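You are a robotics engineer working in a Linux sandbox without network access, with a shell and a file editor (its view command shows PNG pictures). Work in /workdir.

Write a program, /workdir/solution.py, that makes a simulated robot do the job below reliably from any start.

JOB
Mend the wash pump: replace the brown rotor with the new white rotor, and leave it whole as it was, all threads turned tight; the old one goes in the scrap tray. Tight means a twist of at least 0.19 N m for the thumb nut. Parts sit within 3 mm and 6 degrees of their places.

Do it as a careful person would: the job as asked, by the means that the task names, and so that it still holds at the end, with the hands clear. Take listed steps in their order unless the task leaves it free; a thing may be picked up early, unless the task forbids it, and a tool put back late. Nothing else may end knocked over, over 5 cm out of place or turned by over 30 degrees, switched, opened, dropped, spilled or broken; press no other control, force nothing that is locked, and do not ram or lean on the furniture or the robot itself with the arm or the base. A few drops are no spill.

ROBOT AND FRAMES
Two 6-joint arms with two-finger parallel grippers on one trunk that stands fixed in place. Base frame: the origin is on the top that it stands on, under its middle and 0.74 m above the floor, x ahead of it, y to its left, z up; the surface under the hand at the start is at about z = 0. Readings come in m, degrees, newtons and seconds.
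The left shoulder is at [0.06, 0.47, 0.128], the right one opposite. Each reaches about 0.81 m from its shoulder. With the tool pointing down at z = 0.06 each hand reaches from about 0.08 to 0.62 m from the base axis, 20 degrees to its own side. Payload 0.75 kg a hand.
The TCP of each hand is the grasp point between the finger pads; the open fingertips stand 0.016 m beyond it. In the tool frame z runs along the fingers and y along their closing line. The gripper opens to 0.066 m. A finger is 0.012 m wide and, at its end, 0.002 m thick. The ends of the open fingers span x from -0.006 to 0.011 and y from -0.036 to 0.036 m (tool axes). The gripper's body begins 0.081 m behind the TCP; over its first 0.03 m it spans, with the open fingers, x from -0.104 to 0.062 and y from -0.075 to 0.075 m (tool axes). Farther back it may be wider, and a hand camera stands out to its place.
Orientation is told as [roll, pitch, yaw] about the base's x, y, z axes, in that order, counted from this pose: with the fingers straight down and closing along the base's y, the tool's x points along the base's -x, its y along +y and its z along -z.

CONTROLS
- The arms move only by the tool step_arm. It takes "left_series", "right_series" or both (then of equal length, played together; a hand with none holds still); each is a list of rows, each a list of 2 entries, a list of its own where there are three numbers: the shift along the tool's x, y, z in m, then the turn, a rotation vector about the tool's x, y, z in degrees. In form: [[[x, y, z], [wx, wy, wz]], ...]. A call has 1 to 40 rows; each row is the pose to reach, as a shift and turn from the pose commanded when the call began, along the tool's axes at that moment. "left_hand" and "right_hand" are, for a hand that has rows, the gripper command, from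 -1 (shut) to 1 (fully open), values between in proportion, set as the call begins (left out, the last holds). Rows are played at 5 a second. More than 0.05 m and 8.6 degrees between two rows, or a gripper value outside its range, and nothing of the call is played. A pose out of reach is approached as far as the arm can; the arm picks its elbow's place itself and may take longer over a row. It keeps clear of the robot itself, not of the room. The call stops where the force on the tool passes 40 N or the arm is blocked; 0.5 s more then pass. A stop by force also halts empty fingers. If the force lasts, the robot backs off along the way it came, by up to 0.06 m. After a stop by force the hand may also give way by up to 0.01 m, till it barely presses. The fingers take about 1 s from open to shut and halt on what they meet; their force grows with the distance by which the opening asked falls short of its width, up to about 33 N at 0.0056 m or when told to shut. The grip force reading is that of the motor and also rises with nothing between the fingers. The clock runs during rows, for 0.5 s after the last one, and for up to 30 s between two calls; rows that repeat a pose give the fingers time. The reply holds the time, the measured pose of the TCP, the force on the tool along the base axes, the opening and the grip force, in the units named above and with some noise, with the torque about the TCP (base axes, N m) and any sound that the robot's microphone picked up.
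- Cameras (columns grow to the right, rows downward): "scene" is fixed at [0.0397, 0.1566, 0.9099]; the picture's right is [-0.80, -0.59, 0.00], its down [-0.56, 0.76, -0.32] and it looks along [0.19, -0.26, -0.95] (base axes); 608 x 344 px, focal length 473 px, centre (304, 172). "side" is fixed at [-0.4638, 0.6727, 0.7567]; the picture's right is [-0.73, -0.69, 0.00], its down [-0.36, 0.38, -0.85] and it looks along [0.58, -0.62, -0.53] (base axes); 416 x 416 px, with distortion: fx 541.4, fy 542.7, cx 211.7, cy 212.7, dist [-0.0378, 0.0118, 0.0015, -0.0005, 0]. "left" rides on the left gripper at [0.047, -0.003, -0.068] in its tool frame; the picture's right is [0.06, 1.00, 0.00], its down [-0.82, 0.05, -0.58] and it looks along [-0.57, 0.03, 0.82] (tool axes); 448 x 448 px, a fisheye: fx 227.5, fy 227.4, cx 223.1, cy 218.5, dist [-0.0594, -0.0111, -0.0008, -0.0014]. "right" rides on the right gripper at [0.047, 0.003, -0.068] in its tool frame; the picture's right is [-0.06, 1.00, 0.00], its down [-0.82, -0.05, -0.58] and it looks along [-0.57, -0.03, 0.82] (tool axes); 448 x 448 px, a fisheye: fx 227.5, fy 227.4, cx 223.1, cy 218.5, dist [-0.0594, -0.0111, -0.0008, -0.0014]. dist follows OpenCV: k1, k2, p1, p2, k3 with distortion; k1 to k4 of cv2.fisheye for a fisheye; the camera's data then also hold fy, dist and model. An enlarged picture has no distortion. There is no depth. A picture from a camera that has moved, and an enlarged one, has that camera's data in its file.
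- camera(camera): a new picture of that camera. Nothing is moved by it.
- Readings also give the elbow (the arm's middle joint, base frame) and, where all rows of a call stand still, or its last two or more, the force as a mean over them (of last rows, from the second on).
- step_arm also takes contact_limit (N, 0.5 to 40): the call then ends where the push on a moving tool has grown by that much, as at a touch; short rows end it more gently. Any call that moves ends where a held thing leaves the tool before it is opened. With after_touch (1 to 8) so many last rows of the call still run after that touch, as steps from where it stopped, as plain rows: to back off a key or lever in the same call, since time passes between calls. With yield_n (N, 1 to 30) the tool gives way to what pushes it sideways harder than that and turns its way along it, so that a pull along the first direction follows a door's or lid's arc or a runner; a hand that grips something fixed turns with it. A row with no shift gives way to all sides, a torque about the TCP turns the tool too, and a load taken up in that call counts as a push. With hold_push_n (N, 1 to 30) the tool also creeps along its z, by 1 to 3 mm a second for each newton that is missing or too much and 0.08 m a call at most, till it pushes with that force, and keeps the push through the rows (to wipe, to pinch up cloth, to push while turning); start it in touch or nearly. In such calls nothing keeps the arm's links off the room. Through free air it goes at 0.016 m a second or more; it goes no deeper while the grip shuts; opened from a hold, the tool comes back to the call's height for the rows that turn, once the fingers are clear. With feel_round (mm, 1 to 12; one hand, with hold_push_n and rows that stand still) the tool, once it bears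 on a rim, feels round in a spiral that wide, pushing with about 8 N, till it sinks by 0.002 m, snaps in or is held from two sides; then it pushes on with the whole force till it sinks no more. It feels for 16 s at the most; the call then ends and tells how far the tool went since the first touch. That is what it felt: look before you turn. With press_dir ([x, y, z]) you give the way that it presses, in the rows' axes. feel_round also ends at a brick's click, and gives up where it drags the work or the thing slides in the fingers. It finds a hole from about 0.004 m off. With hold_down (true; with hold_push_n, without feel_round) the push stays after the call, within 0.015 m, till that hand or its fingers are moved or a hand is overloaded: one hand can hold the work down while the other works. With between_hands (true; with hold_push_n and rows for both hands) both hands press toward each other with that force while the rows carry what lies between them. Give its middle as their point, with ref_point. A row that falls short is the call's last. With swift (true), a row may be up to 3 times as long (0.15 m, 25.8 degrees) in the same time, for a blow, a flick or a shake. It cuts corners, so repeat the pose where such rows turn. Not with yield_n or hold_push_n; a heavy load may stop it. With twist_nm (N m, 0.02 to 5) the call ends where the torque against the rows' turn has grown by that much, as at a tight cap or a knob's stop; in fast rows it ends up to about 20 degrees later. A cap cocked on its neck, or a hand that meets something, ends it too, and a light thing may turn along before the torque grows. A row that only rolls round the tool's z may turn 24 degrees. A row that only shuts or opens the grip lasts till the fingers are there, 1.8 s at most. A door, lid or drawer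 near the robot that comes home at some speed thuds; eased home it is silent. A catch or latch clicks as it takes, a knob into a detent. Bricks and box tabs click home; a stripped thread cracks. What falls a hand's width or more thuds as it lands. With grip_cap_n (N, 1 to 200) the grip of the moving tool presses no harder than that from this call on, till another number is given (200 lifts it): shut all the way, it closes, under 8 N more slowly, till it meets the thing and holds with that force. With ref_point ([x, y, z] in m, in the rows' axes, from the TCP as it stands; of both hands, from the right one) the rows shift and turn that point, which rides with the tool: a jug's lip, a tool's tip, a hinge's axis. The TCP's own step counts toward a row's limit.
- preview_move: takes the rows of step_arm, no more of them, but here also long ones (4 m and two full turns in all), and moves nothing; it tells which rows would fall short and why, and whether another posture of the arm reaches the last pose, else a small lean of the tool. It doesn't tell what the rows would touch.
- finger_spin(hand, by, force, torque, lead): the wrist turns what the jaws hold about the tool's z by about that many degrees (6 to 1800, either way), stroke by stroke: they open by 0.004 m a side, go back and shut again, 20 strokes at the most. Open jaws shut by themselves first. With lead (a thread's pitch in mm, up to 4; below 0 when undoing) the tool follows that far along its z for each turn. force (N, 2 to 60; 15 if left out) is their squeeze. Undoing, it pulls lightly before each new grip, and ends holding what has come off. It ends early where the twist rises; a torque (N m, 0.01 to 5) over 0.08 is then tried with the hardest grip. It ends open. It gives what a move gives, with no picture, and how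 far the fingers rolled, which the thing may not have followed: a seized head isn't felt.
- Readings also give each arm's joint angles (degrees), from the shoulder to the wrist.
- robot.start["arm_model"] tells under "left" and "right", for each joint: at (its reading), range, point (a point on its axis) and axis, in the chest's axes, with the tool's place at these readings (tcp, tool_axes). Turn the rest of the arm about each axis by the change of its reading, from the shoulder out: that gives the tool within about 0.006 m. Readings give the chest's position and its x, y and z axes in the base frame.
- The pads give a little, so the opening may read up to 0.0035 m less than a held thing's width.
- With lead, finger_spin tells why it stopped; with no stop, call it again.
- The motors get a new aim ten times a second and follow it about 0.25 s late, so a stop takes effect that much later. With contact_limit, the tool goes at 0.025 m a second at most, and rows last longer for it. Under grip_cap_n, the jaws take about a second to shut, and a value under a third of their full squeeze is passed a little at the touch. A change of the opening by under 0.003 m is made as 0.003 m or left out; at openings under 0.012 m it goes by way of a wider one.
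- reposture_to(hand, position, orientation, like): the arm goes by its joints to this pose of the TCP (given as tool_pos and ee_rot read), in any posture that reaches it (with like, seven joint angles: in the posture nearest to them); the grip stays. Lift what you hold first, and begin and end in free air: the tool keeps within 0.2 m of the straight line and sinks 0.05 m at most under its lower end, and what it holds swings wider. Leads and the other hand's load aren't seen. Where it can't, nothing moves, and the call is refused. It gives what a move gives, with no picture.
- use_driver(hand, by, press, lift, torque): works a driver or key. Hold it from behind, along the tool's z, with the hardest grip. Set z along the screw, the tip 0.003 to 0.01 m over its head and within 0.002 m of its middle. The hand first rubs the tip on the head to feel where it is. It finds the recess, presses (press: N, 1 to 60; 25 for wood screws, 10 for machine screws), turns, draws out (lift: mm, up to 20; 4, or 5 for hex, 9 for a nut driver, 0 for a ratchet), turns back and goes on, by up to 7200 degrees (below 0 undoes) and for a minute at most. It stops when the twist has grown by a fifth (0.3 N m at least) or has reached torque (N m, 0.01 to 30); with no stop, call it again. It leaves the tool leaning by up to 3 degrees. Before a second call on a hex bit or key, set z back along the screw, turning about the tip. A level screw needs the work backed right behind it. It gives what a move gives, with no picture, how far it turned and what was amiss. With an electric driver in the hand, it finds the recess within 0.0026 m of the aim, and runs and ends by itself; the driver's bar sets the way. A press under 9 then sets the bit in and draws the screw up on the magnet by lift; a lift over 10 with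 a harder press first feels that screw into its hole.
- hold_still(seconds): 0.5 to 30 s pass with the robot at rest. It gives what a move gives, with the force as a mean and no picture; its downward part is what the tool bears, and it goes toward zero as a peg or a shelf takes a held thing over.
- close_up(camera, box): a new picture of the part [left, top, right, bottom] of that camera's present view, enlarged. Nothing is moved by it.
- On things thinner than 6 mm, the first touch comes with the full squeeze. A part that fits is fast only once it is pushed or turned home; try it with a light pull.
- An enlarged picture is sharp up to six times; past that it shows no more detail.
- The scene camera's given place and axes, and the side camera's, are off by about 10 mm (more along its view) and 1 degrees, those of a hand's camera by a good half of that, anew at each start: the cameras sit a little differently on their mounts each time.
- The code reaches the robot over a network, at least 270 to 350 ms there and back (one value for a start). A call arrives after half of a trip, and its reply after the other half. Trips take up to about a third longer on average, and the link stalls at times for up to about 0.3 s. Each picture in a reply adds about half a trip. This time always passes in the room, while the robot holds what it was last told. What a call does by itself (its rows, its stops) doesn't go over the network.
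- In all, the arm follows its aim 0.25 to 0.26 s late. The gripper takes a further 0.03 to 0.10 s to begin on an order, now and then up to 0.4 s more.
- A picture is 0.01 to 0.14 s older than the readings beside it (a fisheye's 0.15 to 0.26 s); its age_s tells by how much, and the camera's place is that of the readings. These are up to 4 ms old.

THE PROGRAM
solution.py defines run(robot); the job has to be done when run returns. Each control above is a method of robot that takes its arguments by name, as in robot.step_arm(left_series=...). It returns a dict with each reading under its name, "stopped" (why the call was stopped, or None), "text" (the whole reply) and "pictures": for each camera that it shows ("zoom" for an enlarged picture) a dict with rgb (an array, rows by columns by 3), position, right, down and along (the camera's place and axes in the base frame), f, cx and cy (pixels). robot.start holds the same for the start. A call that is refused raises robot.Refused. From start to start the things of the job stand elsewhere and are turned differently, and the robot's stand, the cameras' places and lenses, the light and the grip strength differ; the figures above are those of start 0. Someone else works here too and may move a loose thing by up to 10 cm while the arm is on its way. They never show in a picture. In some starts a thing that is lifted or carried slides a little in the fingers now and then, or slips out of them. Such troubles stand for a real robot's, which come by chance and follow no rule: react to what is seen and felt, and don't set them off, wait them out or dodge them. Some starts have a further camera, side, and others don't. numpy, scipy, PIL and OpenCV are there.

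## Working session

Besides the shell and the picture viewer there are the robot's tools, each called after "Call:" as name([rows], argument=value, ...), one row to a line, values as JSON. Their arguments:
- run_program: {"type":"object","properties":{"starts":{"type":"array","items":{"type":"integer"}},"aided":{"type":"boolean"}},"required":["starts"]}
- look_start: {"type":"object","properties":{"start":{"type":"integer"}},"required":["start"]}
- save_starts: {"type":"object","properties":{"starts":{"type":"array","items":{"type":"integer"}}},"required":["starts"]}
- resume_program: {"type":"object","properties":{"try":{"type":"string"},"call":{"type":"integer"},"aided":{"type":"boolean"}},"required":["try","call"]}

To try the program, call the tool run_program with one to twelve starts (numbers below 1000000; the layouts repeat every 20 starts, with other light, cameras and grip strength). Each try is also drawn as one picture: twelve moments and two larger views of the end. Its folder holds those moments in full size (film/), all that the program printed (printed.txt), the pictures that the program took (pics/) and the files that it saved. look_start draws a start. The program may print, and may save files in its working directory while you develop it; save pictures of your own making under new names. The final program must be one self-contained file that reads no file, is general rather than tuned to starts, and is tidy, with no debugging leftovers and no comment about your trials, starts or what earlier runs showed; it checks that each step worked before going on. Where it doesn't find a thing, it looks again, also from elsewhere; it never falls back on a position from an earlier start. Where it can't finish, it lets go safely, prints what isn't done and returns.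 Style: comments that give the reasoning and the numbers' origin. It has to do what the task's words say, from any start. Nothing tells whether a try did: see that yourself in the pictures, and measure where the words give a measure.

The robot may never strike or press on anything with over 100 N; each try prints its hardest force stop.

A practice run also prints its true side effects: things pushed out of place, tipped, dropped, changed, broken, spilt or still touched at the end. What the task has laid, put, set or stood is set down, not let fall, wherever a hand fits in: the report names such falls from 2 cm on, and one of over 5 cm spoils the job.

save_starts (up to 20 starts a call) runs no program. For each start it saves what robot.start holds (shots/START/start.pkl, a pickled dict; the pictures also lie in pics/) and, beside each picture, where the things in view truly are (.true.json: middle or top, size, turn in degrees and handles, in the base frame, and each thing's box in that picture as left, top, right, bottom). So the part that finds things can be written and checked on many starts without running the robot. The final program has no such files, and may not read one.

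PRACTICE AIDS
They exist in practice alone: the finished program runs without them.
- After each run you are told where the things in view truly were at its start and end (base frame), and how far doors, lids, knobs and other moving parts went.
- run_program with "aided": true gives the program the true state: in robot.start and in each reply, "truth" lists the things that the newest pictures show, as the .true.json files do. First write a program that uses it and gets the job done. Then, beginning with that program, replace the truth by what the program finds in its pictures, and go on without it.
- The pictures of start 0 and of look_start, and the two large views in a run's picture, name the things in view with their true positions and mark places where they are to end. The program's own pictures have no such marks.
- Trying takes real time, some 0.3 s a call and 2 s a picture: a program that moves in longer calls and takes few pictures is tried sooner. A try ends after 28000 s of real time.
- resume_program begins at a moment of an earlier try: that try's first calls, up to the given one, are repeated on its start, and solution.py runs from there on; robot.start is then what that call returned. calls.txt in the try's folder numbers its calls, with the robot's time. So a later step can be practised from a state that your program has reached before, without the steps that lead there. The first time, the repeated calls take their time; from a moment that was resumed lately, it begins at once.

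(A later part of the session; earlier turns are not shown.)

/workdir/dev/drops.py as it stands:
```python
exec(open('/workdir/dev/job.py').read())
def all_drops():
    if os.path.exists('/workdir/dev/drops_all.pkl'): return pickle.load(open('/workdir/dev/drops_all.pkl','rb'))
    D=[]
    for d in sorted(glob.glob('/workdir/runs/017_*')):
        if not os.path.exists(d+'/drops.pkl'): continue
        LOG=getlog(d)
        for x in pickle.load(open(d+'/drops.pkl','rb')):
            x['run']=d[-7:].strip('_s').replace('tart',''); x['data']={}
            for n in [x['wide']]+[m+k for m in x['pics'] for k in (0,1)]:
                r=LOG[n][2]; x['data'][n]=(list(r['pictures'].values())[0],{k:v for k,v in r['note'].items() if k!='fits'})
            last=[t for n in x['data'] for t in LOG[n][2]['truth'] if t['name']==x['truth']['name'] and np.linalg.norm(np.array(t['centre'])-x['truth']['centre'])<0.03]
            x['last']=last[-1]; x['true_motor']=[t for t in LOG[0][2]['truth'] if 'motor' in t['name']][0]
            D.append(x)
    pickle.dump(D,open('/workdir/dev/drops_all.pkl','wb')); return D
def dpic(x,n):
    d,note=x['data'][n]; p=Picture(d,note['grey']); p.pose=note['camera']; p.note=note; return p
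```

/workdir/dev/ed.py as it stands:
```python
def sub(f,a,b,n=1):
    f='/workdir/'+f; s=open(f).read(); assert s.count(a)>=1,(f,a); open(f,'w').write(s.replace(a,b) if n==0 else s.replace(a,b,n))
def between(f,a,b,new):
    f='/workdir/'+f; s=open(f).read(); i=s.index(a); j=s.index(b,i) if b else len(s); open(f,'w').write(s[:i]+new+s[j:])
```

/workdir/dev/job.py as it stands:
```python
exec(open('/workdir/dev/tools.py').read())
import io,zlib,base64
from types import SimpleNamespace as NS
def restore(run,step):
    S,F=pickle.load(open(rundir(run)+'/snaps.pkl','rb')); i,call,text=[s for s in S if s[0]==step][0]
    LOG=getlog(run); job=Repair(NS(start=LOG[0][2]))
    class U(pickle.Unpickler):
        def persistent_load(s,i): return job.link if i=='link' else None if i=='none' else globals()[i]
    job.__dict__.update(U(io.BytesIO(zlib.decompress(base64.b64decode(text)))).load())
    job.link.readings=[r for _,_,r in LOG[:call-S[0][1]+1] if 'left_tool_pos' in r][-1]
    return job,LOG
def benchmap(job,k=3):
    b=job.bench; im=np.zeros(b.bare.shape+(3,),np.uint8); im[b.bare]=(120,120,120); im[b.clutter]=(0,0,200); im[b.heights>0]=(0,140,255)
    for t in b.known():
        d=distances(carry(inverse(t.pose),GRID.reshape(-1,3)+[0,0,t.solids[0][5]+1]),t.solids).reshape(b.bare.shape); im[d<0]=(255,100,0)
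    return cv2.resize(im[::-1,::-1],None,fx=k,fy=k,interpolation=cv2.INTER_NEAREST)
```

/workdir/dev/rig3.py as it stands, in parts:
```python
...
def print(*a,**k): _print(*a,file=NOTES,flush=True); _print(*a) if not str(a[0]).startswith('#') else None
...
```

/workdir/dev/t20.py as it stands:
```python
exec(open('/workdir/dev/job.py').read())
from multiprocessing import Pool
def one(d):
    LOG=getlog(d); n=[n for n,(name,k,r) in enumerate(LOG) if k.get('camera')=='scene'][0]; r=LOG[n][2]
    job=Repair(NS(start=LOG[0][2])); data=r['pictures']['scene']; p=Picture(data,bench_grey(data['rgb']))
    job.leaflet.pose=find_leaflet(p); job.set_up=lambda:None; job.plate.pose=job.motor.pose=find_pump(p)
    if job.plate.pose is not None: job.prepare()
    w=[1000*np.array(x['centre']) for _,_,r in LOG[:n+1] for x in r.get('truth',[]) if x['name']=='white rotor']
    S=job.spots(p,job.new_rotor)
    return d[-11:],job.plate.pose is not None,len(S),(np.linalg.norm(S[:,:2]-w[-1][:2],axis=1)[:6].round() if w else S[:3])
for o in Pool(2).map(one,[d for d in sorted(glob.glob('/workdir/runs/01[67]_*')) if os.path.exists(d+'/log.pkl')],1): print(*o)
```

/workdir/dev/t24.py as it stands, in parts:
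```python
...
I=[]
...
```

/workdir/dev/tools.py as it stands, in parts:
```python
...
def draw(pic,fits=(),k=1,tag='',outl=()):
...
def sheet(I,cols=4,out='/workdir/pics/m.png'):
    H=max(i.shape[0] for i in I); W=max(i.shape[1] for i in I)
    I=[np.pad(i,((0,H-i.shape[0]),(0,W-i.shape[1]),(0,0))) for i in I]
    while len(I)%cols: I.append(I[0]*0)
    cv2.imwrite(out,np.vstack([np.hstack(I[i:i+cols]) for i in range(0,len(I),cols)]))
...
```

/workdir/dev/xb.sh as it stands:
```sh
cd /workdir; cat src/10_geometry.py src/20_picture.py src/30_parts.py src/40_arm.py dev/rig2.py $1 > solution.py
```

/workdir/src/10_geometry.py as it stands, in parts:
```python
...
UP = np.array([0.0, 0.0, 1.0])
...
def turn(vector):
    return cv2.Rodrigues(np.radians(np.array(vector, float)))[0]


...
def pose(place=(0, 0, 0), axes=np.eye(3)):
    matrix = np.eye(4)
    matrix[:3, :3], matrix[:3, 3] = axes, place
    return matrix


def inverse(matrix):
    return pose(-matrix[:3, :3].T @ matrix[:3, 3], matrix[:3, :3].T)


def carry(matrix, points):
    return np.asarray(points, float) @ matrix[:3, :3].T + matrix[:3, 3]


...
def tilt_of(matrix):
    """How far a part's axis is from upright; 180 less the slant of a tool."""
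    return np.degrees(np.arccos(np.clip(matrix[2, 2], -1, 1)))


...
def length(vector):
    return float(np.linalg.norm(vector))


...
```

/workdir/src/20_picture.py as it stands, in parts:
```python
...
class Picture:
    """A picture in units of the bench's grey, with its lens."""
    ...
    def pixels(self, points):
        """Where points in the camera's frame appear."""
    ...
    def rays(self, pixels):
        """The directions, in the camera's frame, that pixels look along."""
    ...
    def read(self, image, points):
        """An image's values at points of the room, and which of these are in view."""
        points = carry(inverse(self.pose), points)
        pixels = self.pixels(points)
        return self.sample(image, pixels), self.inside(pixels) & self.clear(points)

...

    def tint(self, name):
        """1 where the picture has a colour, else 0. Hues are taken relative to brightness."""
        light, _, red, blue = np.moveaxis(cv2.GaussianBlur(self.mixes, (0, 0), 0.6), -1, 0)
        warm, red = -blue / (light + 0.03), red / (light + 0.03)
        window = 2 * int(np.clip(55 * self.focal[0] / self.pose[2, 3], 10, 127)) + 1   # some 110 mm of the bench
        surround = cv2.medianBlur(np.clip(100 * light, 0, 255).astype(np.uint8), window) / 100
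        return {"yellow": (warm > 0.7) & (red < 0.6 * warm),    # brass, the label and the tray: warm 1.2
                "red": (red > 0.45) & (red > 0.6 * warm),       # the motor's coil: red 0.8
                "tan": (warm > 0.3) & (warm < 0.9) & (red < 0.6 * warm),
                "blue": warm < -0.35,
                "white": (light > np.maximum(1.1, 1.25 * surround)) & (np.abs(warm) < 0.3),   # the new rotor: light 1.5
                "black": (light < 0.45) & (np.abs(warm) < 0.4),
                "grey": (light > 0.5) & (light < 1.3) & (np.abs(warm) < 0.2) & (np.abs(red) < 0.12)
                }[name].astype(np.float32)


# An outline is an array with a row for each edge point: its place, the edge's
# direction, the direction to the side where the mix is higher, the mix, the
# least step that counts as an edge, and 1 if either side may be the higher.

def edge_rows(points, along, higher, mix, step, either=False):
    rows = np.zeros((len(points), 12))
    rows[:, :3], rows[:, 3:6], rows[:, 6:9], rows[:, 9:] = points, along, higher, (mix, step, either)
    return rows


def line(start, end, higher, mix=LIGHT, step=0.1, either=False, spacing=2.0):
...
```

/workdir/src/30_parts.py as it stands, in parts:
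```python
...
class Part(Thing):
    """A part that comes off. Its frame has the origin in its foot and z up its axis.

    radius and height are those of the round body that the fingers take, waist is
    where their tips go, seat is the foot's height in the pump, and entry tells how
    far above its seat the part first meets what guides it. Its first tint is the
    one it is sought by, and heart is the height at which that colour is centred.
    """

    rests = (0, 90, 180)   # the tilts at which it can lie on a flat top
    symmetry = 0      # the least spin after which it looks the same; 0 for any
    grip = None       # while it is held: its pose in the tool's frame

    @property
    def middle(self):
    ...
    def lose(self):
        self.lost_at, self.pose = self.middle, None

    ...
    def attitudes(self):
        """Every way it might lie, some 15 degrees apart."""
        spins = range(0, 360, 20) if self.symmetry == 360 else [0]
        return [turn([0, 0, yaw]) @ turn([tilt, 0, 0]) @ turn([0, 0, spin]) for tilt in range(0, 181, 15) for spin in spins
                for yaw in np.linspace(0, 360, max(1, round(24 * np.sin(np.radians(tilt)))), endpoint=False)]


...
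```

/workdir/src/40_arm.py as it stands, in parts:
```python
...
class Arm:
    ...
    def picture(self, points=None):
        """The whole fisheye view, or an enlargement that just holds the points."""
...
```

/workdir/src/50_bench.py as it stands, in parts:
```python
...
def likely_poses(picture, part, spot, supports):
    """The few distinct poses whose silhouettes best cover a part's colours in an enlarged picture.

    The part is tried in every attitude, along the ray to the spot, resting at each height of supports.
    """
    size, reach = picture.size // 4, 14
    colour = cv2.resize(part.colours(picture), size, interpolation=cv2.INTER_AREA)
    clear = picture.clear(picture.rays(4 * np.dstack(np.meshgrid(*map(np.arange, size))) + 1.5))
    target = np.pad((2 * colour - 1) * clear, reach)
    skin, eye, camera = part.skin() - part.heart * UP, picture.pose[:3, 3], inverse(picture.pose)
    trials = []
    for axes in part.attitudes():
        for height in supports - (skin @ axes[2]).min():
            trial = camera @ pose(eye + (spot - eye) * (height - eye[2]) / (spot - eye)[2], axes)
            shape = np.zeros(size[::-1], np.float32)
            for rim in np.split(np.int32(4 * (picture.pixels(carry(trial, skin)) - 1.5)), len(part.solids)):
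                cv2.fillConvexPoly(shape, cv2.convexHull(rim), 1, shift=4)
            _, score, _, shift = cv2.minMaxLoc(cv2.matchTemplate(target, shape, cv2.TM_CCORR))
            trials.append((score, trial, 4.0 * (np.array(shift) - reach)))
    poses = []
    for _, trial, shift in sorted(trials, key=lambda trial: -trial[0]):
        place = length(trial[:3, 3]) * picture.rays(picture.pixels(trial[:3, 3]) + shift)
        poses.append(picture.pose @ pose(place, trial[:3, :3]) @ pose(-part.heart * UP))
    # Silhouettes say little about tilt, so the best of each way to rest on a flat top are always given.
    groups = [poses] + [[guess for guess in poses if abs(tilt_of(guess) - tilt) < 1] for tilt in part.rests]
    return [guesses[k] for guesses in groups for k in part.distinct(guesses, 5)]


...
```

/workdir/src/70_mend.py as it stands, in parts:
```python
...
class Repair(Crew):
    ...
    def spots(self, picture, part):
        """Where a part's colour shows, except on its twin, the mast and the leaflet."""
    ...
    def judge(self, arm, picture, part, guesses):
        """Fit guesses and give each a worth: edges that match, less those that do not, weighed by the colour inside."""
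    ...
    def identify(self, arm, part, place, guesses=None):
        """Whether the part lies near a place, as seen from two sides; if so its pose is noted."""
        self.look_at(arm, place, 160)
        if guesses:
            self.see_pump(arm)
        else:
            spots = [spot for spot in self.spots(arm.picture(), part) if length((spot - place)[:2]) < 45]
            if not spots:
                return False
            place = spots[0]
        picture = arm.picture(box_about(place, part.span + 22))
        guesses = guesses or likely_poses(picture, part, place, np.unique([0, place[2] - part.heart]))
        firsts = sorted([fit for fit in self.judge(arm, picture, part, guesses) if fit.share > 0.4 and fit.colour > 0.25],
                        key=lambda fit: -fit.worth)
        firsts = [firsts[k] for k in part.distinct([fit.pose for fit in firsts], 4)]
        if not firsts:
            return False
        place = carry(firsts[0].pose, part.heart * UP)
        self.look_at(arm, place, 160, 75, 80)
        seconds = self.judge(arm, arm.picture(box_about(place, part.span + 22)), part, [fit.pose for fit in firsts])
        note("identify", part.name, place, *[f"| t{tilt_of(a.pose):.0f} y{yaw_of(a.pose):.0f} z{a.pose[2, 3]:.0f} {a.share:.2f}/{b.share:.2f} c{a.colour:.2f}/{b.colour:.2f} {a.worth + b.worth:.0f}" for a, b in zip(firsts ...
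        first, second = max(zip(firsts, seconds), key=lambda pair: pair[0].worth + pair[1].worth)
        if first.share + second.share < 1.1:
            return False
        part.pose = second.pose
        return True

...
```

View /workdir/pics/m.png

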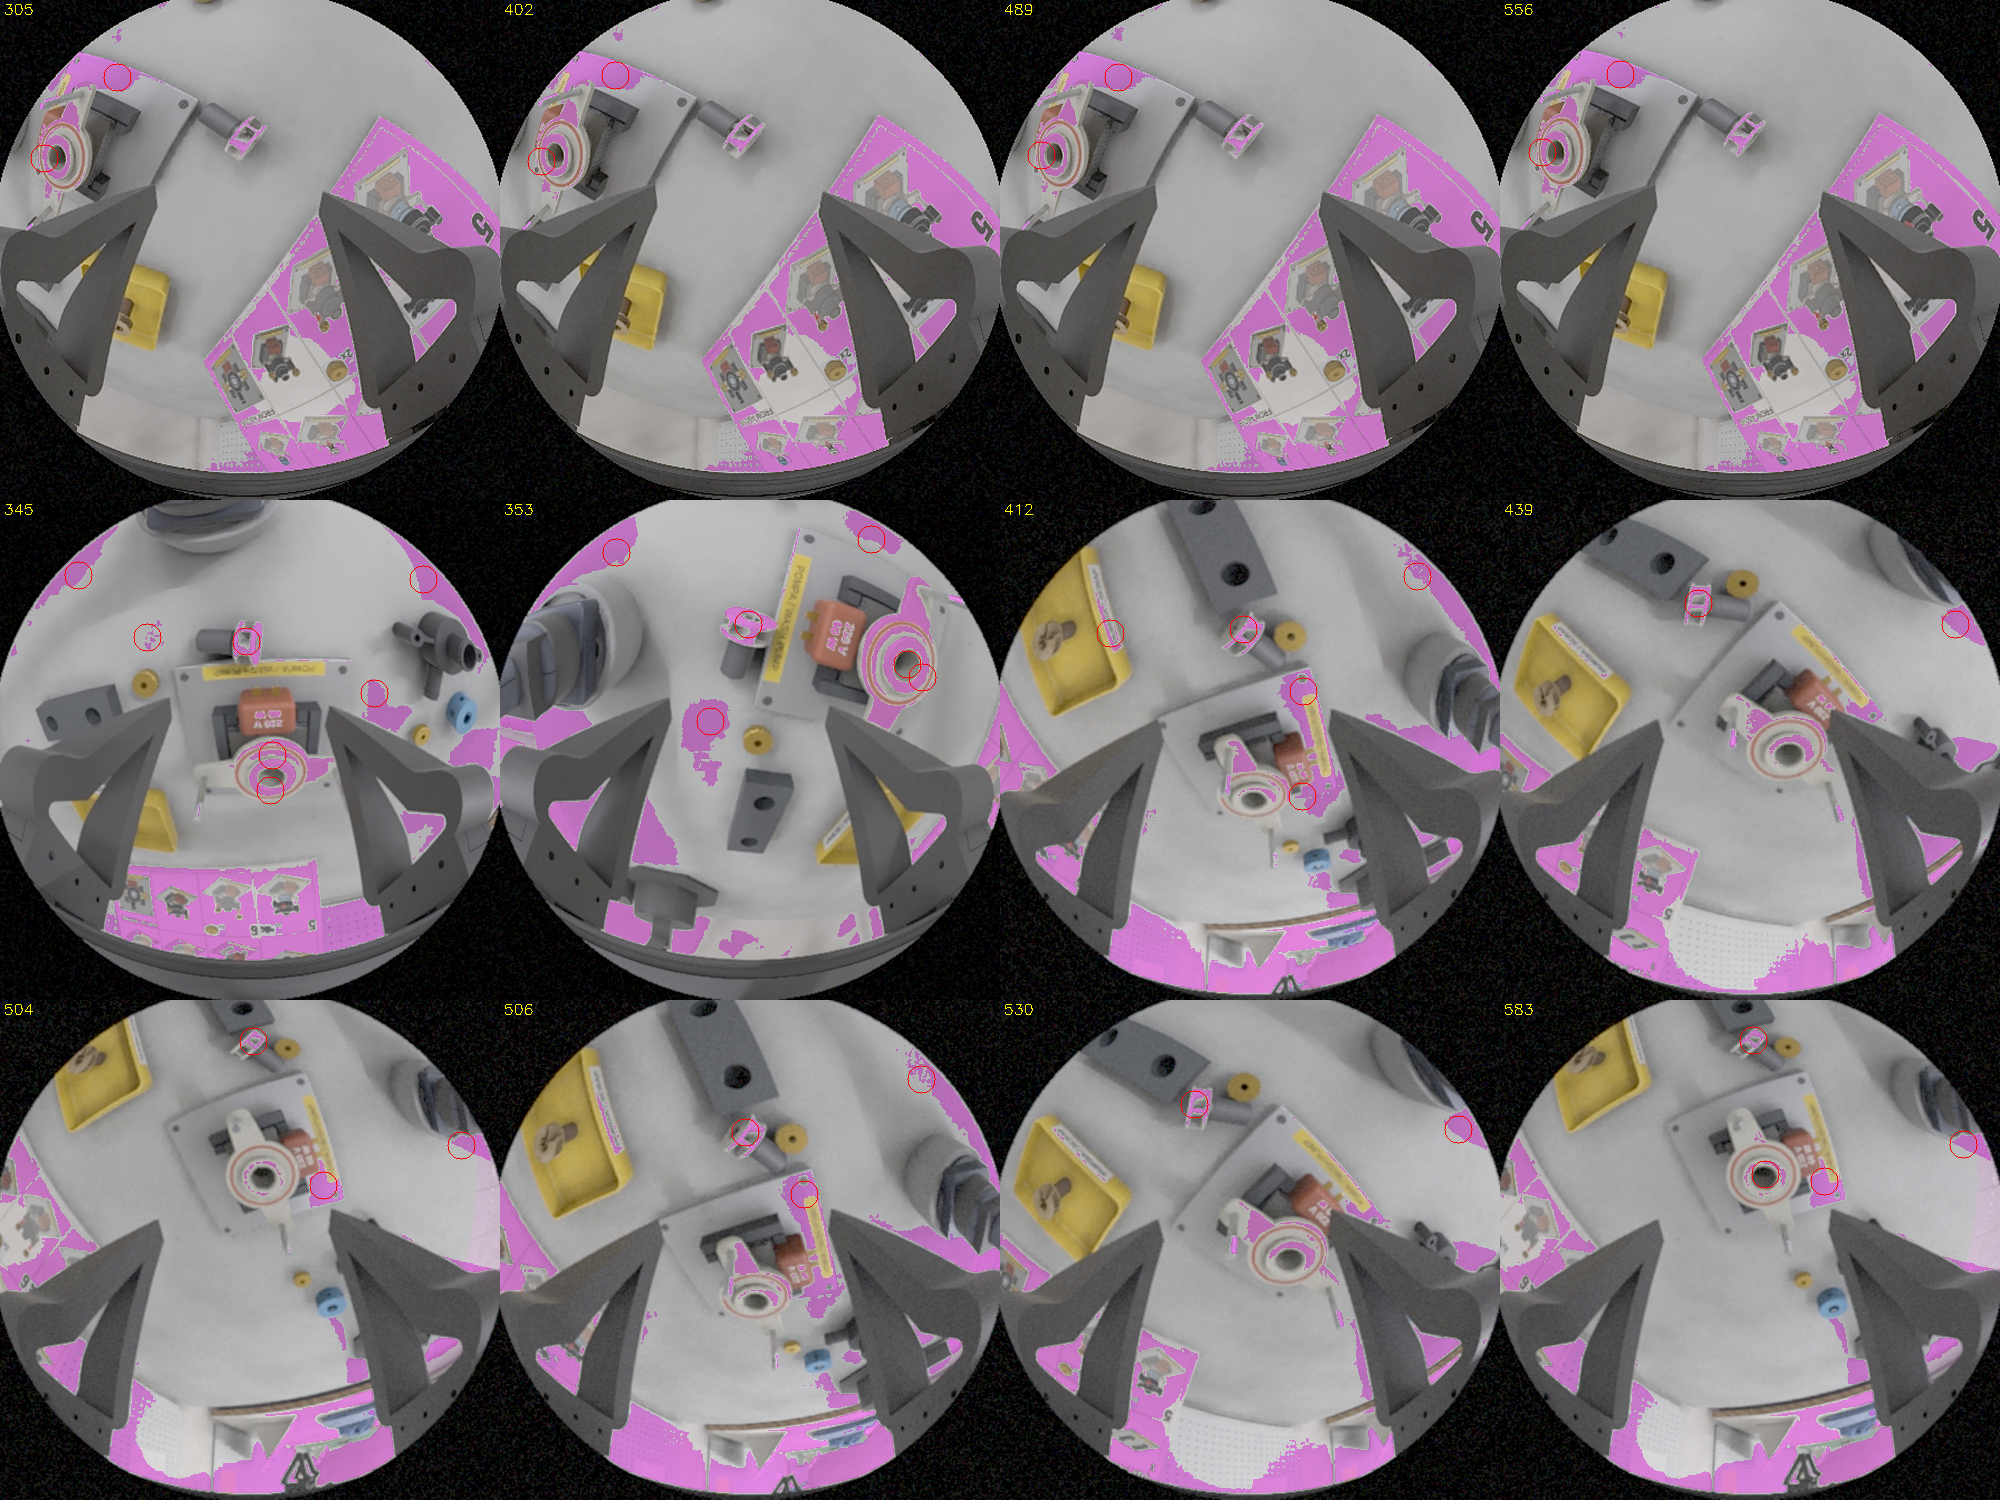

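```bash
cd /workdir; cp -r src dev/src_v18; python - <<'EOF'
exec(open('dev/ed.py').read())
between('src/20_picture.py','    def tint(self, name):','\n\n# An outline is','''    def tint(self, name):
        """1 where the picture has a colour, else 0. Hues are taken relative to brightness."""
        light, _, red, blue = np.moveaxis(cv2.GaussianBlur(self.mixes, (0, 0), 0.6), -1, 0)
        warm, red = -blue / (light + 0.03), red / (light + 0.03)
        if name == "white":
            return self.bright(light, np.abs(warm) < 0.3)
        return {"yellow": (warm > 0.7) & (red < 0.6 * warm),    # brass, the label and the tray: warm 1.2
                "red": (red > 0.45) & (red > 0.6 * warm),       # the motor's coil: red 0.8
                "tan": (warm > 0.3) & (warm < 0.9) & (red < 0.6 * warm),
                "blue": warm < -0.35,
                "black": (light < 0.45) & (np.abs(warm) < 0.4),
                "grey": (light > 0.5) & (light < 1.3) & (np.abs(warm) < 0.2) & (np.abs(red) < 0.12)
                }[name].astype(np.float32)

    def bright(self, light, hueless):
        """The new rotor's white is 1.5 times the bench around it, which is unevenly lit.

        Dark things do not count as bench. The gaps between the impeller's vanes are filled.
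        """
        window = 2 * int(np.clip(55 * self.focal[0] / self.pose[2, 3], 10, 127)) + 1   # some 110 mm of the bench
        lit = np.float32(light > 0.5)
        mean = cv2.blur(light * lit, (window, window)) / (cv2.blur(lit, (window, window)) + 1e-3)
        bench = cv2.medianBlur(np.clip(100 * np.where(lit, light, mean), 0, 255).astype(np.uint8), window) / 100
        gaps = cv2.getStructuringElement(cv2.MORPH_ELLIPSE, (window // 8 | 1,) * 2)
        return cv2.morphologyEx(np.float32(hueless & (light > np.maximum(1.1, 1.22 * bench))), cv2.MORPH_CLOSE, gaps)
''')
between('src/50_bench.py','    size, reach = picture.size // 4, 14','    poses = []\n','''    size, reach = picture.size // 4, 14
    colours = np.dstack([cv2.resize(picture.tint(name), size, interpolation=cv2.INTER_AREA) for name in part.tints])
    clear = picture.clear(picture.rays(4 * np.dstack(np.meshgrid(*map(np.arange, size))) + 1.5))
    target = np.pad((2 * colours - 1) * clear[..., None], [(reach, reach)] * 2 + [(0, 0)])
    inks = np.resize(np.eye(len(part.tints)), (len(part.solids), len(part.tints))).tolist()
    skin, eye, camera = part.skin() - part.heart * UP, picture.pose[:3, 3], inverse(picture.pose)
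    trials = []
    for axes in part.attitudes():
        for height in supports - (skin @ axes[2]).min():
            trial = camera @ pose(eye + (spot - eye) * (height - eye[2]) / (spot - eye)[2], axes)
            rims, shape = carry(trial, skin).reshape(len(inks), -1, 3), np.zeros_like(colours)
            for k in np.argsort(-np.linalg.norm(rims.mean(1), axis=1)):   # the nearest solid is drawn last
                cv2.fillConvexPoly(shape, cv2.convexHull(np.int32(4 * (picture.pixels(rims[k]) - 1.5))), inks[k], shift=4)
            _, score, _, shift = cv2.minMaxLoc(cv2.matchTemplate(target, shape, cv2.TM_CCORR))
            trials.append((score, trial, 4.0 * (np.array(shift) - reach)))
''')
sub('src/30_parts.py','''Its first tint is the
    one it is sought by, and heart is the height at which that colour is centred.''','''tints colour its
    solids in turn. It is sought by the first, which is centred at the height heart.''')
sub('src/70_mend.py','''            spots = [spot for spot in self.spots(arm.picture(), part) if length((spot - place)[:2]) < 45]
            if not spots:
                return False
            place = spots[0]
''','''            spots = self.spots(arm.picture(), part)
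            misses = np.linalg.norm((spots - place)[:, :2], axis=1)
            if not (misses < 45).any():
                return False
            place = spots[np.argmin(misses)]
''')
EOF
cat > dev/t26.py <<'EOF'
exec(open('/workdir/dev/job.py').read())
def hp(LOG,n):
    r=LOG[n][2]; data=list(r['pictures'].values())[0]; p=Picture(data,r['note']['grey']); p.pose=r['note']['camera']; p.hand=(r['note']['mount'],r['note']['width']); return p
job,LOG=restore('/workdir/runs/018_start21',8); I=[]; part=job.new_rotor; part.lose()
for n in (439,345,353,530,612):
    w=hp(LOG,n); m=[m for m in range(n+1,n+3) if LOG[m][0]=='close_up']
    if not m: continue
    p=hp(LOG,m[0]); S=job.spots(w,part); c=p.pose[:3,3]+p.pose[:3,:3]@p.rays(p.size/2)*170; s=S[np.argmin(np.linalg.norm((S-c)[:,:2],axis=1))]
    arm=NS(mount=lambda:p.hand[0],width=p.hand[1]); t=time.time()
    F=sorted(job.judge(arm,p,part,likely_poses(p,part,s,np.unique([0,s[2]-38]))),key=lambda f:-f.worth)
    print(n,s,round(time.time()-t,1),[(round(f.share,2),round(f.colour,2),round(tilt_of(f.pose)),round(f.worth)) for f in F[:4]])
    I.append(draw(p,F[:1],k=1,tag=n)); im=draw(p); w=part.colours(p)>0.5; im[w]=(im[w]*[1,0.6,1]).astype(np.uint8); I.append(im)
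sheet(I,4)
EOF
sed -i '1a import time' dev/t26.py; export OMP_NUM_THREADS=1; python dev/t24.py; cp pics/m.png pics/m1.png; python dev/t26.py
```

```text
20 305 [270.38 137.85 204.35] [277.  99.  14.] [([288.0, 112.0, 38.0], 17), ([184.0, 56.0, 98.0], 102), ([168.0, 108.0, 46.0], 109), ([140.0, 16.0, 46.0], 160)]
20 402 [271.84 137.14 204.37] [277.  99.  14.] [([288.0, 112.0, 38.0], 17), ([188.0, 56.0, 98.0], 99), ([164.0, 104.0, 46.0], 113)]
20 489 [273.15 137.02 204.16] [277.  99.  14.] [([288.0, 112.0, 38.0], 17), ([188.0, 56.0, 98.0], 99), ([168.0, 108.0, 46.0], 109), ([140.0, 16.0, 46.0], 160)]
20 556 [272.84 135.72 204.08] [277.  99.  14.] [([288.0, 112.0, 38.0], 17), ([188.0, 56.0, 98.0], 99), ([176.0, 108.0, 46.0], 101), ([140.0, 16.0, 46.0], 160)]
21 345 [ 96.84  24.6  202.87] [126.   3.  14.] [([192.0, 32.0, 82.0], 72), ([132.0, 20.0, 38.0], 18), ([116.0, -44.0, 38.0], 48), ([260.0, 32.0, 46.0], 137)]
21 353 [130.52  42.68 183.94] [126.   3.  14.] [([196.0, 32.0, 82.0], 76), ([136.0, 20.0, 38.0], 20), ([260.0, 16.0, 46.0], 135)]
21 412 [ 178.6  -116.79  201.87] [179. -76.  14.] [([164.0, -40.0, 46.0], 39), ([280.0, -132.0, 38.0], 115), ([192.0, -84.0, 38.0], 15), ([12.0, -80.0, 38.0], 167)]
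21 439 [164.1  -64.03 208.28] [179. -76.  14.] [([192.0, -84.0, 38.0], 15)]
21 504 [212.01 -40.41 258.66] [179. -76.  14.] [([180.0, 60.0, 46.0], 136), ([228.0, 16.0, 102.0], 104), ([192.0, -84.0, 38.0], 15)]
21 506 [ 179.16 -118.77  202.4 ] [179. -76.  14.] [([168.0, -36.0, 46.0], 41), ([280.0, -132.0, 38.0], 115), ([192.0, -84.0, 38.0], 15), ([12.0, -84.0, 38.0], 167)]
21 530 [162.39 -66.14 205.59] [179. -76.  14.] [([192.0, -88.0, 38.0], 18)]
21 583 [213.1  -39.2  255.78] [179. -76.  14.] [([180.0, 60.0, 46.0], 136), ([224.0, 16.0, 102.0], 102), ([192.0, -84.0, 38.0], 15)]
21 585 [ 178.77 -118.58  202.45] [179. -76.  14.] [([168.0, -40.0, 46.0], 38), ([192.0, -84.0, 38.0], 15), ([280.0, -148.0, 38.0], 124), ([12.0, -84.0, 38.0], 167)]
21 612 [164.07 -66.03 205.98] [179. -76.  14.] [([192.0, -88.0, 38.0], 18), ([244.0, -4.0, 62.0], 97)]
439 [192. -84.  38.] 2.4 [(0.78, np.float64(0.6), 78, 30), (0.17, np.float64(0.74), 0, -86), (0.27, np.float64(0.73), 103, -88), (0.16, np.float64(0.83), 115, -100)]
345 [132.  20.  38.] 2.1 [(0.81, np.float64(0.93), 77, 89), (0.81, np.float64(0.93), 77, 89), (0.5, np.float64(0.74), 103, -23), (0.26, np.float64(0.84), 151, -71)]
```

View /workdir/pics/m.png

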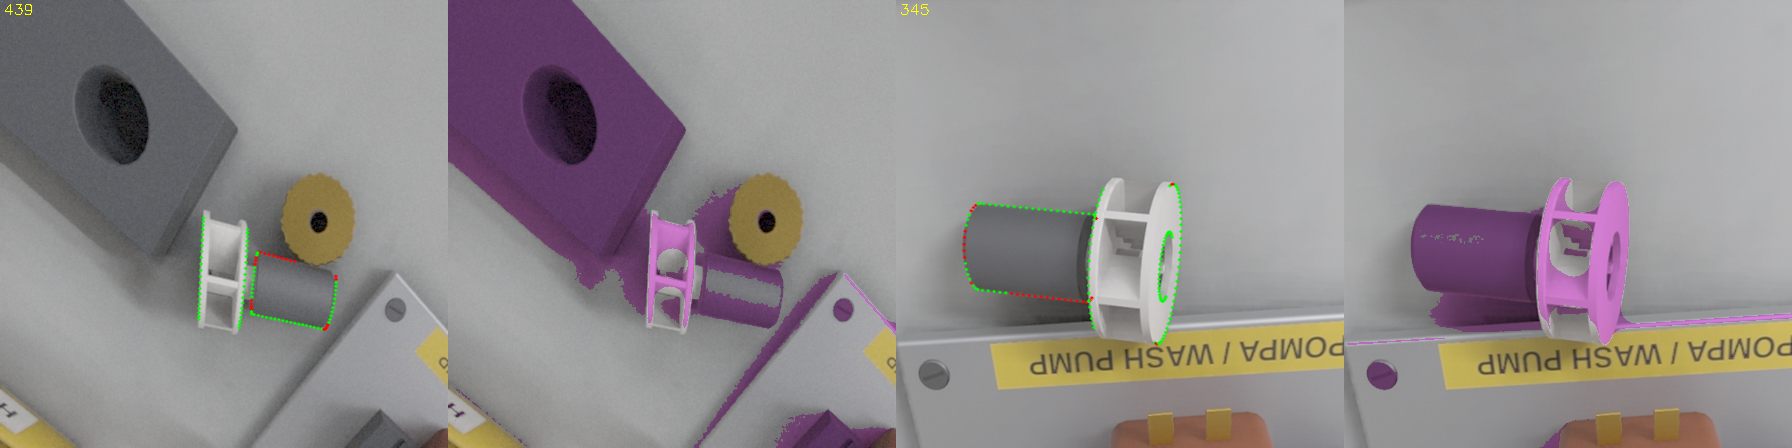

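```bash
cd /workdir; export OMP_NUM_THREADS=1; head -30 dev/t11.py; python dev/t20.py; python dev/t19.py 2>&1 | cut -c1-170
```

```text
exec(open('/workdir/dev/drops.py').read())
import time, itertools
from multiprocessing import Pool
cv2.setNumThreads(1)
D=all_drops()
def crew_for(x):
    c=Crew.__new__(Crew); c.plate,c.motor=Plate('plate',x['plate']),Motor('motor',x['motor'])
    parts={p.name:p for p in [Nut("first thumb nut"), Nut("second thumb nut"),Housing("housing"), Ring("diffuser ring"),Rotor("brown rotor", "tan"), Rotor("white rotor", "white","black")]}
    for n,p in parts.items(): p.pose=x['others'][n]
    part=parts[x['name']]; part.pose=None
    c.bench=Bench([c.plate,c.motor]+[p for p in parts.values() if p.pose is not None and p.pose[2,3]>30]); return c,part
def arm_of(p): return NS(mount=lambda:p.note['mount'],width=p.note['width'],held=None,tool=p.pose@inverse(p.note['mount']))
def dp(x,n): p=dpic(x,n); p.hand=(p.note['mount'],p.note['width']); return p
def one(i):
    x=D[i]; c,part=crew_for(x); t=time.process_time()
    true=1000*np.array(x['last']['centre'])+(x['plate'][:3,3]-(1000*np.array(x['true_motor']['centre'])+(14,0,0)))*(1,1,0)
    tops=c.bench.tops(); rank=[]
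    for n in (x['wide'],x['pics'][0]):
        S=spots_like(dp(x,n),part,tops); d=[length((s-true)[:2]) for s in S]; k=[j for j in range(len(S)) if d[j]<40]; rank.append(f"{k[0] if k else '-'}/{len(S)}")
    m=x['pics'][0]; z=dp(x,m+1); s=S[np.argmin(d)] if k else true
    G=likely_poses(z,part,s,np.array([0.]))
    G+=[g@pose((0,0,2*part.heart),turn([180,0,0])) for g in G[:2]] if part.heart<15 else []
    fits=[c.fit(arm_of(z),z,part,g,[4,4,4,8,8,8],15) for g in G]
    worth=lambda f:f.count*(2-1/max(f.share,0.01))
    order=sorted(range(len(fits)),key=lambda j:-worth(fits[j])); top=[]
    for j in order:
        f=fits[j]; f.j=j
        if all(np.abs(f.pose-g.pose)[:3,[0,2] if part.symmetry==360 else [2]].max()>0.3 for g in top): top.append(f)
    out=f"{i:2d} {x['name'][:14]:14s} t{x['last']['tilt']:3d} {time.process_time()-t:4.1f}s {rank} "+' | '.join(f"#{f.j} t{tilt_of(f.pose):3.0f} {f.share:.2f} {worth(f):3.0f}" for f in top[:3])+f"  d{carry(top[0].pose,(0,0,part.height/2))-true}"
    return out,[draw(z,top[:1],k=220/z.size[0],tag=i)]
/016_start0 True 1 [6.]
016_start10 True 1 [14.]
016_start12 False 6 [  9. 514. 579. 542. 499. 706.]
016_start14 True 1 [6.]
016_start16 True 1 [24.]
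016_start18 True 1 [22.]
016_start19 True 3 [  6. 267. 441.]
/016_start2 True 1 [12.]
/016_start3 True 1 [20.]
/016_start5 True 1 [14.]
/016_start7 True 2 [ 20. 614.]
/016_start9 True 1 [2.]
/017_start0 True 1 [6.]
/017_start1 True 2 [ 25. 666.]
017_start11 True 2 [ 29. 623.]
017_start13 True 1 [7.]
017_start15 True 1 [15.]
017_start16 True 1 [24.]
017_start17 True 1 [18.]
/017_start2 True 1 [12.]
/017_start3 True 1 [20.]
/017_start4 True 1 [14.]
/017_start6 True 1 [26.]
/017_start8 True 1 [10.]
 0 first thumb nu t  0  2.2s ['3/4', '0/1'] t 11/  0 0.86/0.96 c0.85/1.00 142 | t180/180 0.55/0.45 c1.00/0.99  -4  d[-0.83 -0.18  0.7 ]
 1 second thumb n t112  3.1s ['-/5', '1/2'] t110/110 0.64/0.68 c0.94/0.89  53 | t 84/ 79 0.54/0.39 c0.83/0.73 -36  d[ 0.71 -1.17 -2.05]
 2 first thumb nu t 90  2.0s ['0/4', '0/1'] t 92/ 90 0.85/0.79 c0.75/0.87 101 | t179/179 0.44/0.46 c0.67/0.87 -77  d[10.37 -1.17  0.36]
 3 second thumb n t180  3.1s ['0/8', '0/4'] t179/180 0.95/0.80 c1.00/1.00 228 | t  0/  0 0.76/0.75 c0.81/0.99  96  d[5.31 1.38 0.46]
 4 housing        t  0  8.5s ['0/3', '0/4'] t  1/  0 0.75/0.82 c0.98/0.99 320 | t  0/  0 0.62/0.73 c0.91/0.91 180  d[ 4.77 19.33  0.31]
 5 diffuser ring  t180  2.5s ['0/1', '0/1'] t180/179 0.98/1.00 c1.00/1.00 346 | t  0/  0 0.79/0.80 c1.00/1.00 183  d[  6.99 -11.33  -3.21]
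 6 first thumb nu t  0  3.3s ['0/3', '0/2'] t  9/  1 0.82/0.97 c0.86/1.00 137 | t 30/  2 0.45/0.97 c0.92/1.00  72  d[0.28 0.6  0.2 ]
 7 second thumb n t 90  2.8s ['1/7', '0/5'] t 90/ 93 0.73/0.72 c0.75/0.75  45 | t 90/ 84 0.45/0.43 c0.25/0.25 -199  d[-0.1  -0.96  1.8 ]
 8 housing        t122  8.3s ['0/4', '0/3'] t121/121 0.91/0.92 c0.96/0.97 378 | t121/121 0.86/0.83 c0.97/0.97 347  d[  9.73  -3.05 -13.06]
 9 diffuser ring  t  0  2.5s ['0/1', '0/1'] t  0/  0 0.99/1.00 c1.00/1.00 309 | t180/180 0.69/0.71 c1.00/1.00 143  d[ 0.08  1.39 -0.72]
10 first thumb nu t180  3.3s ['0/4', '0/1'] t180/180 0.80/0.79 c1.00/0.99 181 | t  0/  0 0.70/0.68 c0.87/0.99  73  d[2.78 0.12 0.66]
11 second thumb n t 90  3.0s ['1/4', '0/1'] t 90/ 91 0.96/0.90 c0.73/0.71 101 | t 56/ 61 0.63/0.81 c0.81/0.85  56  d[ 8.81  0.06 -0.36]
12 housing        t  0  9.2s ['0/6', '0/2'] t  0/  1 0.70/0.70 c0.88/1.00 123 | t  1/  0 0.51/0.33 c0.74/0.71 -106  d[ -6.98 -76.82   0.61]
13 diffuser ring  t  0  2.6s ['0/1', '0/1'] t  0/  0 0.99/0.98 c1.00/1.00 306 | t180/180 0.71/0.69 c1.00/1.00 139  d[ 5.58 -0.16 -0.75]
14 first thumb nu t180  3.3s ['0/4', '0/1'] t179/178 0.92/0.75 c1.00/1.00 207 | t  0/  0 0.76/0.77 c0.82/1.00 102  d[5.37 1.79 0.85]
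15 second thumb n t  0  3.0s ['1/4', '0/2'] t  1/  0 0.82/0.97 c0.84/1.00 156 | t172/169 0.62/0.65 c1.00/1.00  70  d[ 5.41 -2.08  0.67]
16 housing        t  0  9.5s ['0/6', '0/1'] t  0/  0 0.76/0.79 c0.98/0.99 308 | t  0/  0 0.68/0.73 c0.89/0.99 219  d[-5.73  8.96  0.24]
17 diffuser ring  t180  2.4s ['0/1', '0/1'] t180/179 0.97/0.97 c1.00/1.00 298 | t  0/  0 0.76/0.77 c1.00/1.00 150  d[ 0.78  4.21 -1.75]
18 first thumb nu t  0  2.9s ['0/4', '0/2'] t  0/  0 0.96/0.96 c0.87/0.92 181 | t167/173 0.58/0.68 c1.00/1.00  66  d[-0.75  0.63  0.86]
19 second thumb n t  0  2.3s ['1/6', '1/4'] t  0/  0 0.97/0.99 c0.91/1.00 197 | t165/171 0.58/0.68 c1.00/1.00  69  d[-0.39  0.76  1.1 ]
20 housing        t  0  9.7s ['0/5', '0/3'] t  1/  0 0.85/0.75 c0.93/0.94 327 | t  1/  0 0.77/0.67 c0.85/0.91 210  d[-3.14 16.71 -0.76]
21 diffuser ring  t  0  1.8s ['0/1', '0/1'] t  0/  0 1.00/0.93 c1.00/1.00 293 | t180/180 0.71/0.66 c1.00/1.00 131  d[-0.94  0.21 -1.03]
22 first thumb nu t180  2.8s ['0/3', '0/1'] t180/180 0.87/0.87 c1.00/1.00 228 | t  0/  1 0.75/0.79 c0.93/0.98 110  d[ 0.75  0.25 -0.05]
23 second thumb n t 90  2.5s ['2/3', '1/3'] t 90/ 90 0.99/0.96 c0.75/0.75 146 | t 81/ 95 0.42/0.26 c0.83/0.88 -68  d[ 0.37 -0.32  1.86]
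24 housing        t  0  9.3s ['0/4', '0/4'] t  0/  0 0.85/0.94 c0.99/0.99 432 | t  1/  0 0.79/0.89 c0.90/0.90 342  d[-8.63 14.62 -0.63]
25 diffuser ring  t180  2.2s ['0/1', '0/1'] t179/179 0.95/0.97 c1.00/1.00 324 | t  0/  0 0.76/0.77 c1.00/1.00 166  d[ 0.13  0.56 -0.12]
26 first thumb nu t180  2.7s ['0/3', '0/1'] t180/178 0.77/0.81 c1.00/1.00 177 | t  0/  0 0.64/0.73 c0.91/0.99  73  d[ 1.32 -1.02 -0.39]
27 second thumb n t  0  2.3s ['1/3', '1/2'] t  0/  0 0.87/0.99 c0.86/1.00 173 | t169/169 0.57/0.63 c1.00/1.00  52  d[ 1.51  0.09 -0.14]
28 housing        t  0  9.8s ['0/3', '0/2'] t  1/  1 0.69/0.75 c1.00/0.99 242 | t  1/  1 0.66/0.70 c0.92/0.95 177  d[-8.31 12.32 -0.91]
29 first thumb nu t  0  3.0s ['0/4', '0/2'] t  0/  0 0.95/0.99 c0.86/1.00 190 | t168/169 0.61/0.67 c1.00/1.00  74  d[-0.56 -0.41  1.15]
30 second thumb n t  0  2.3s ['0/4', '0/2'] t  0/  0 0.96/0.99 c0.90/1.00 194 | t168/169 0.64/0.68 c1.00/1.00  84  d[-1.22 -0.11  1.23]
31 housing        t 90 10.3s ['0/4', '0/3'] t 90/ 90 0.89/0.79 c0.78/0.74 278 | t 90/ 90 0.82/0.76 c0.75/0.74 232  d[  3.13   5.54 -15.69]
32 diffuser ring  t  0  2.4s ['0/1', '0/1'] t  0/  0 0.99/1.00 c1.00/1.00 312 | t180/180 0.71/0.71 c1.00/1.00 147  d[-0.35 -0.09 -0.83]
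33 white rotor    t 76  2.5s ['1/5', '0/1'] t 76/ 76 0.89/0.79 c0.45/0.63  81  d[-0.15  0.19  0.12]
34 first thumb nu t180  2.7s ['0/3', '0/2'] t180/180 0.87/0.80 c1.00/1.00 205 | t149/178 0.52/0.80 c0.99/1.00  85  d[0.86 0.85 0.38]
35 second thumb n t 90  2.7s ['2/3', '0/1'] t 90/ 91 0.95/0.98 c1.00/1.00 172 | t 90/ 89 0.52/0.57 c0.96/1.00  16  d[-1.28 -0.24  1.05]
36 housing        t  0  9.0s ['0/6', '0/3'] t  1/  0 0.64/0.70 c0.96/0.98 184 | t  0/  0 0.62/0.65 c0.88/0.89 110  d[-11.16  10.92  -0.34]
37 diffuser ring  t 90  2.4s ['0/1', '0/1'] t 89/ 90 0.74/0.85 c0.69/1.00 132 | t 86/ 90 0.66/0.76 c0.95/1.00 108  d[ 0.52  0.23 -0.31]
38 first thumb nu t  0  3.0s ['0/4', '0/2'] t  0/  0 0.70/0.98 c0.82/1.00 132 | t 32/  3 0.46/0.97 c0.90/1.00  73  d[1.8  0.56 0.37]
39 second thumb n t180  2.8s ['1/4', '1/2'] t179/179 0.86/0.80 c1.00/0.98 201 | t  0/  0 0.60/0.76 c0.84/0.99  66  d[2.72 0.04 0.76]
40 housing        t 90 11.1s ['0/4', '0/3'] t 90/ 90 0.82/0.95 c0.83/0.98 311 | t113/ 93 0.51/0.78 c0.78/0.93  76  d[ -1.95   6.44 -15.71]
41 diffuser ring  t  0  2.5s ['0/1', '0/1'] t  1/  0 1.00/1.00 c1.00/1.00 278 | t179/180 0.63/0.71 c1.00/0.98 109  d[ 1.43  1.66 -0.33]
42 brown rotor    t 76  1.9s ['0/10', '0/2'] t 76/ 77 0.78/0.78 c0.42/0.84  71  d[-2.27 -0.55 -2.65]
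43 white rotor    t 76  2.6s ['1/3', '0/1'] t 76/ 77 0.79/0.63 c0.60/0.63  35  d[ 2.97  0.92 -3.09]
```

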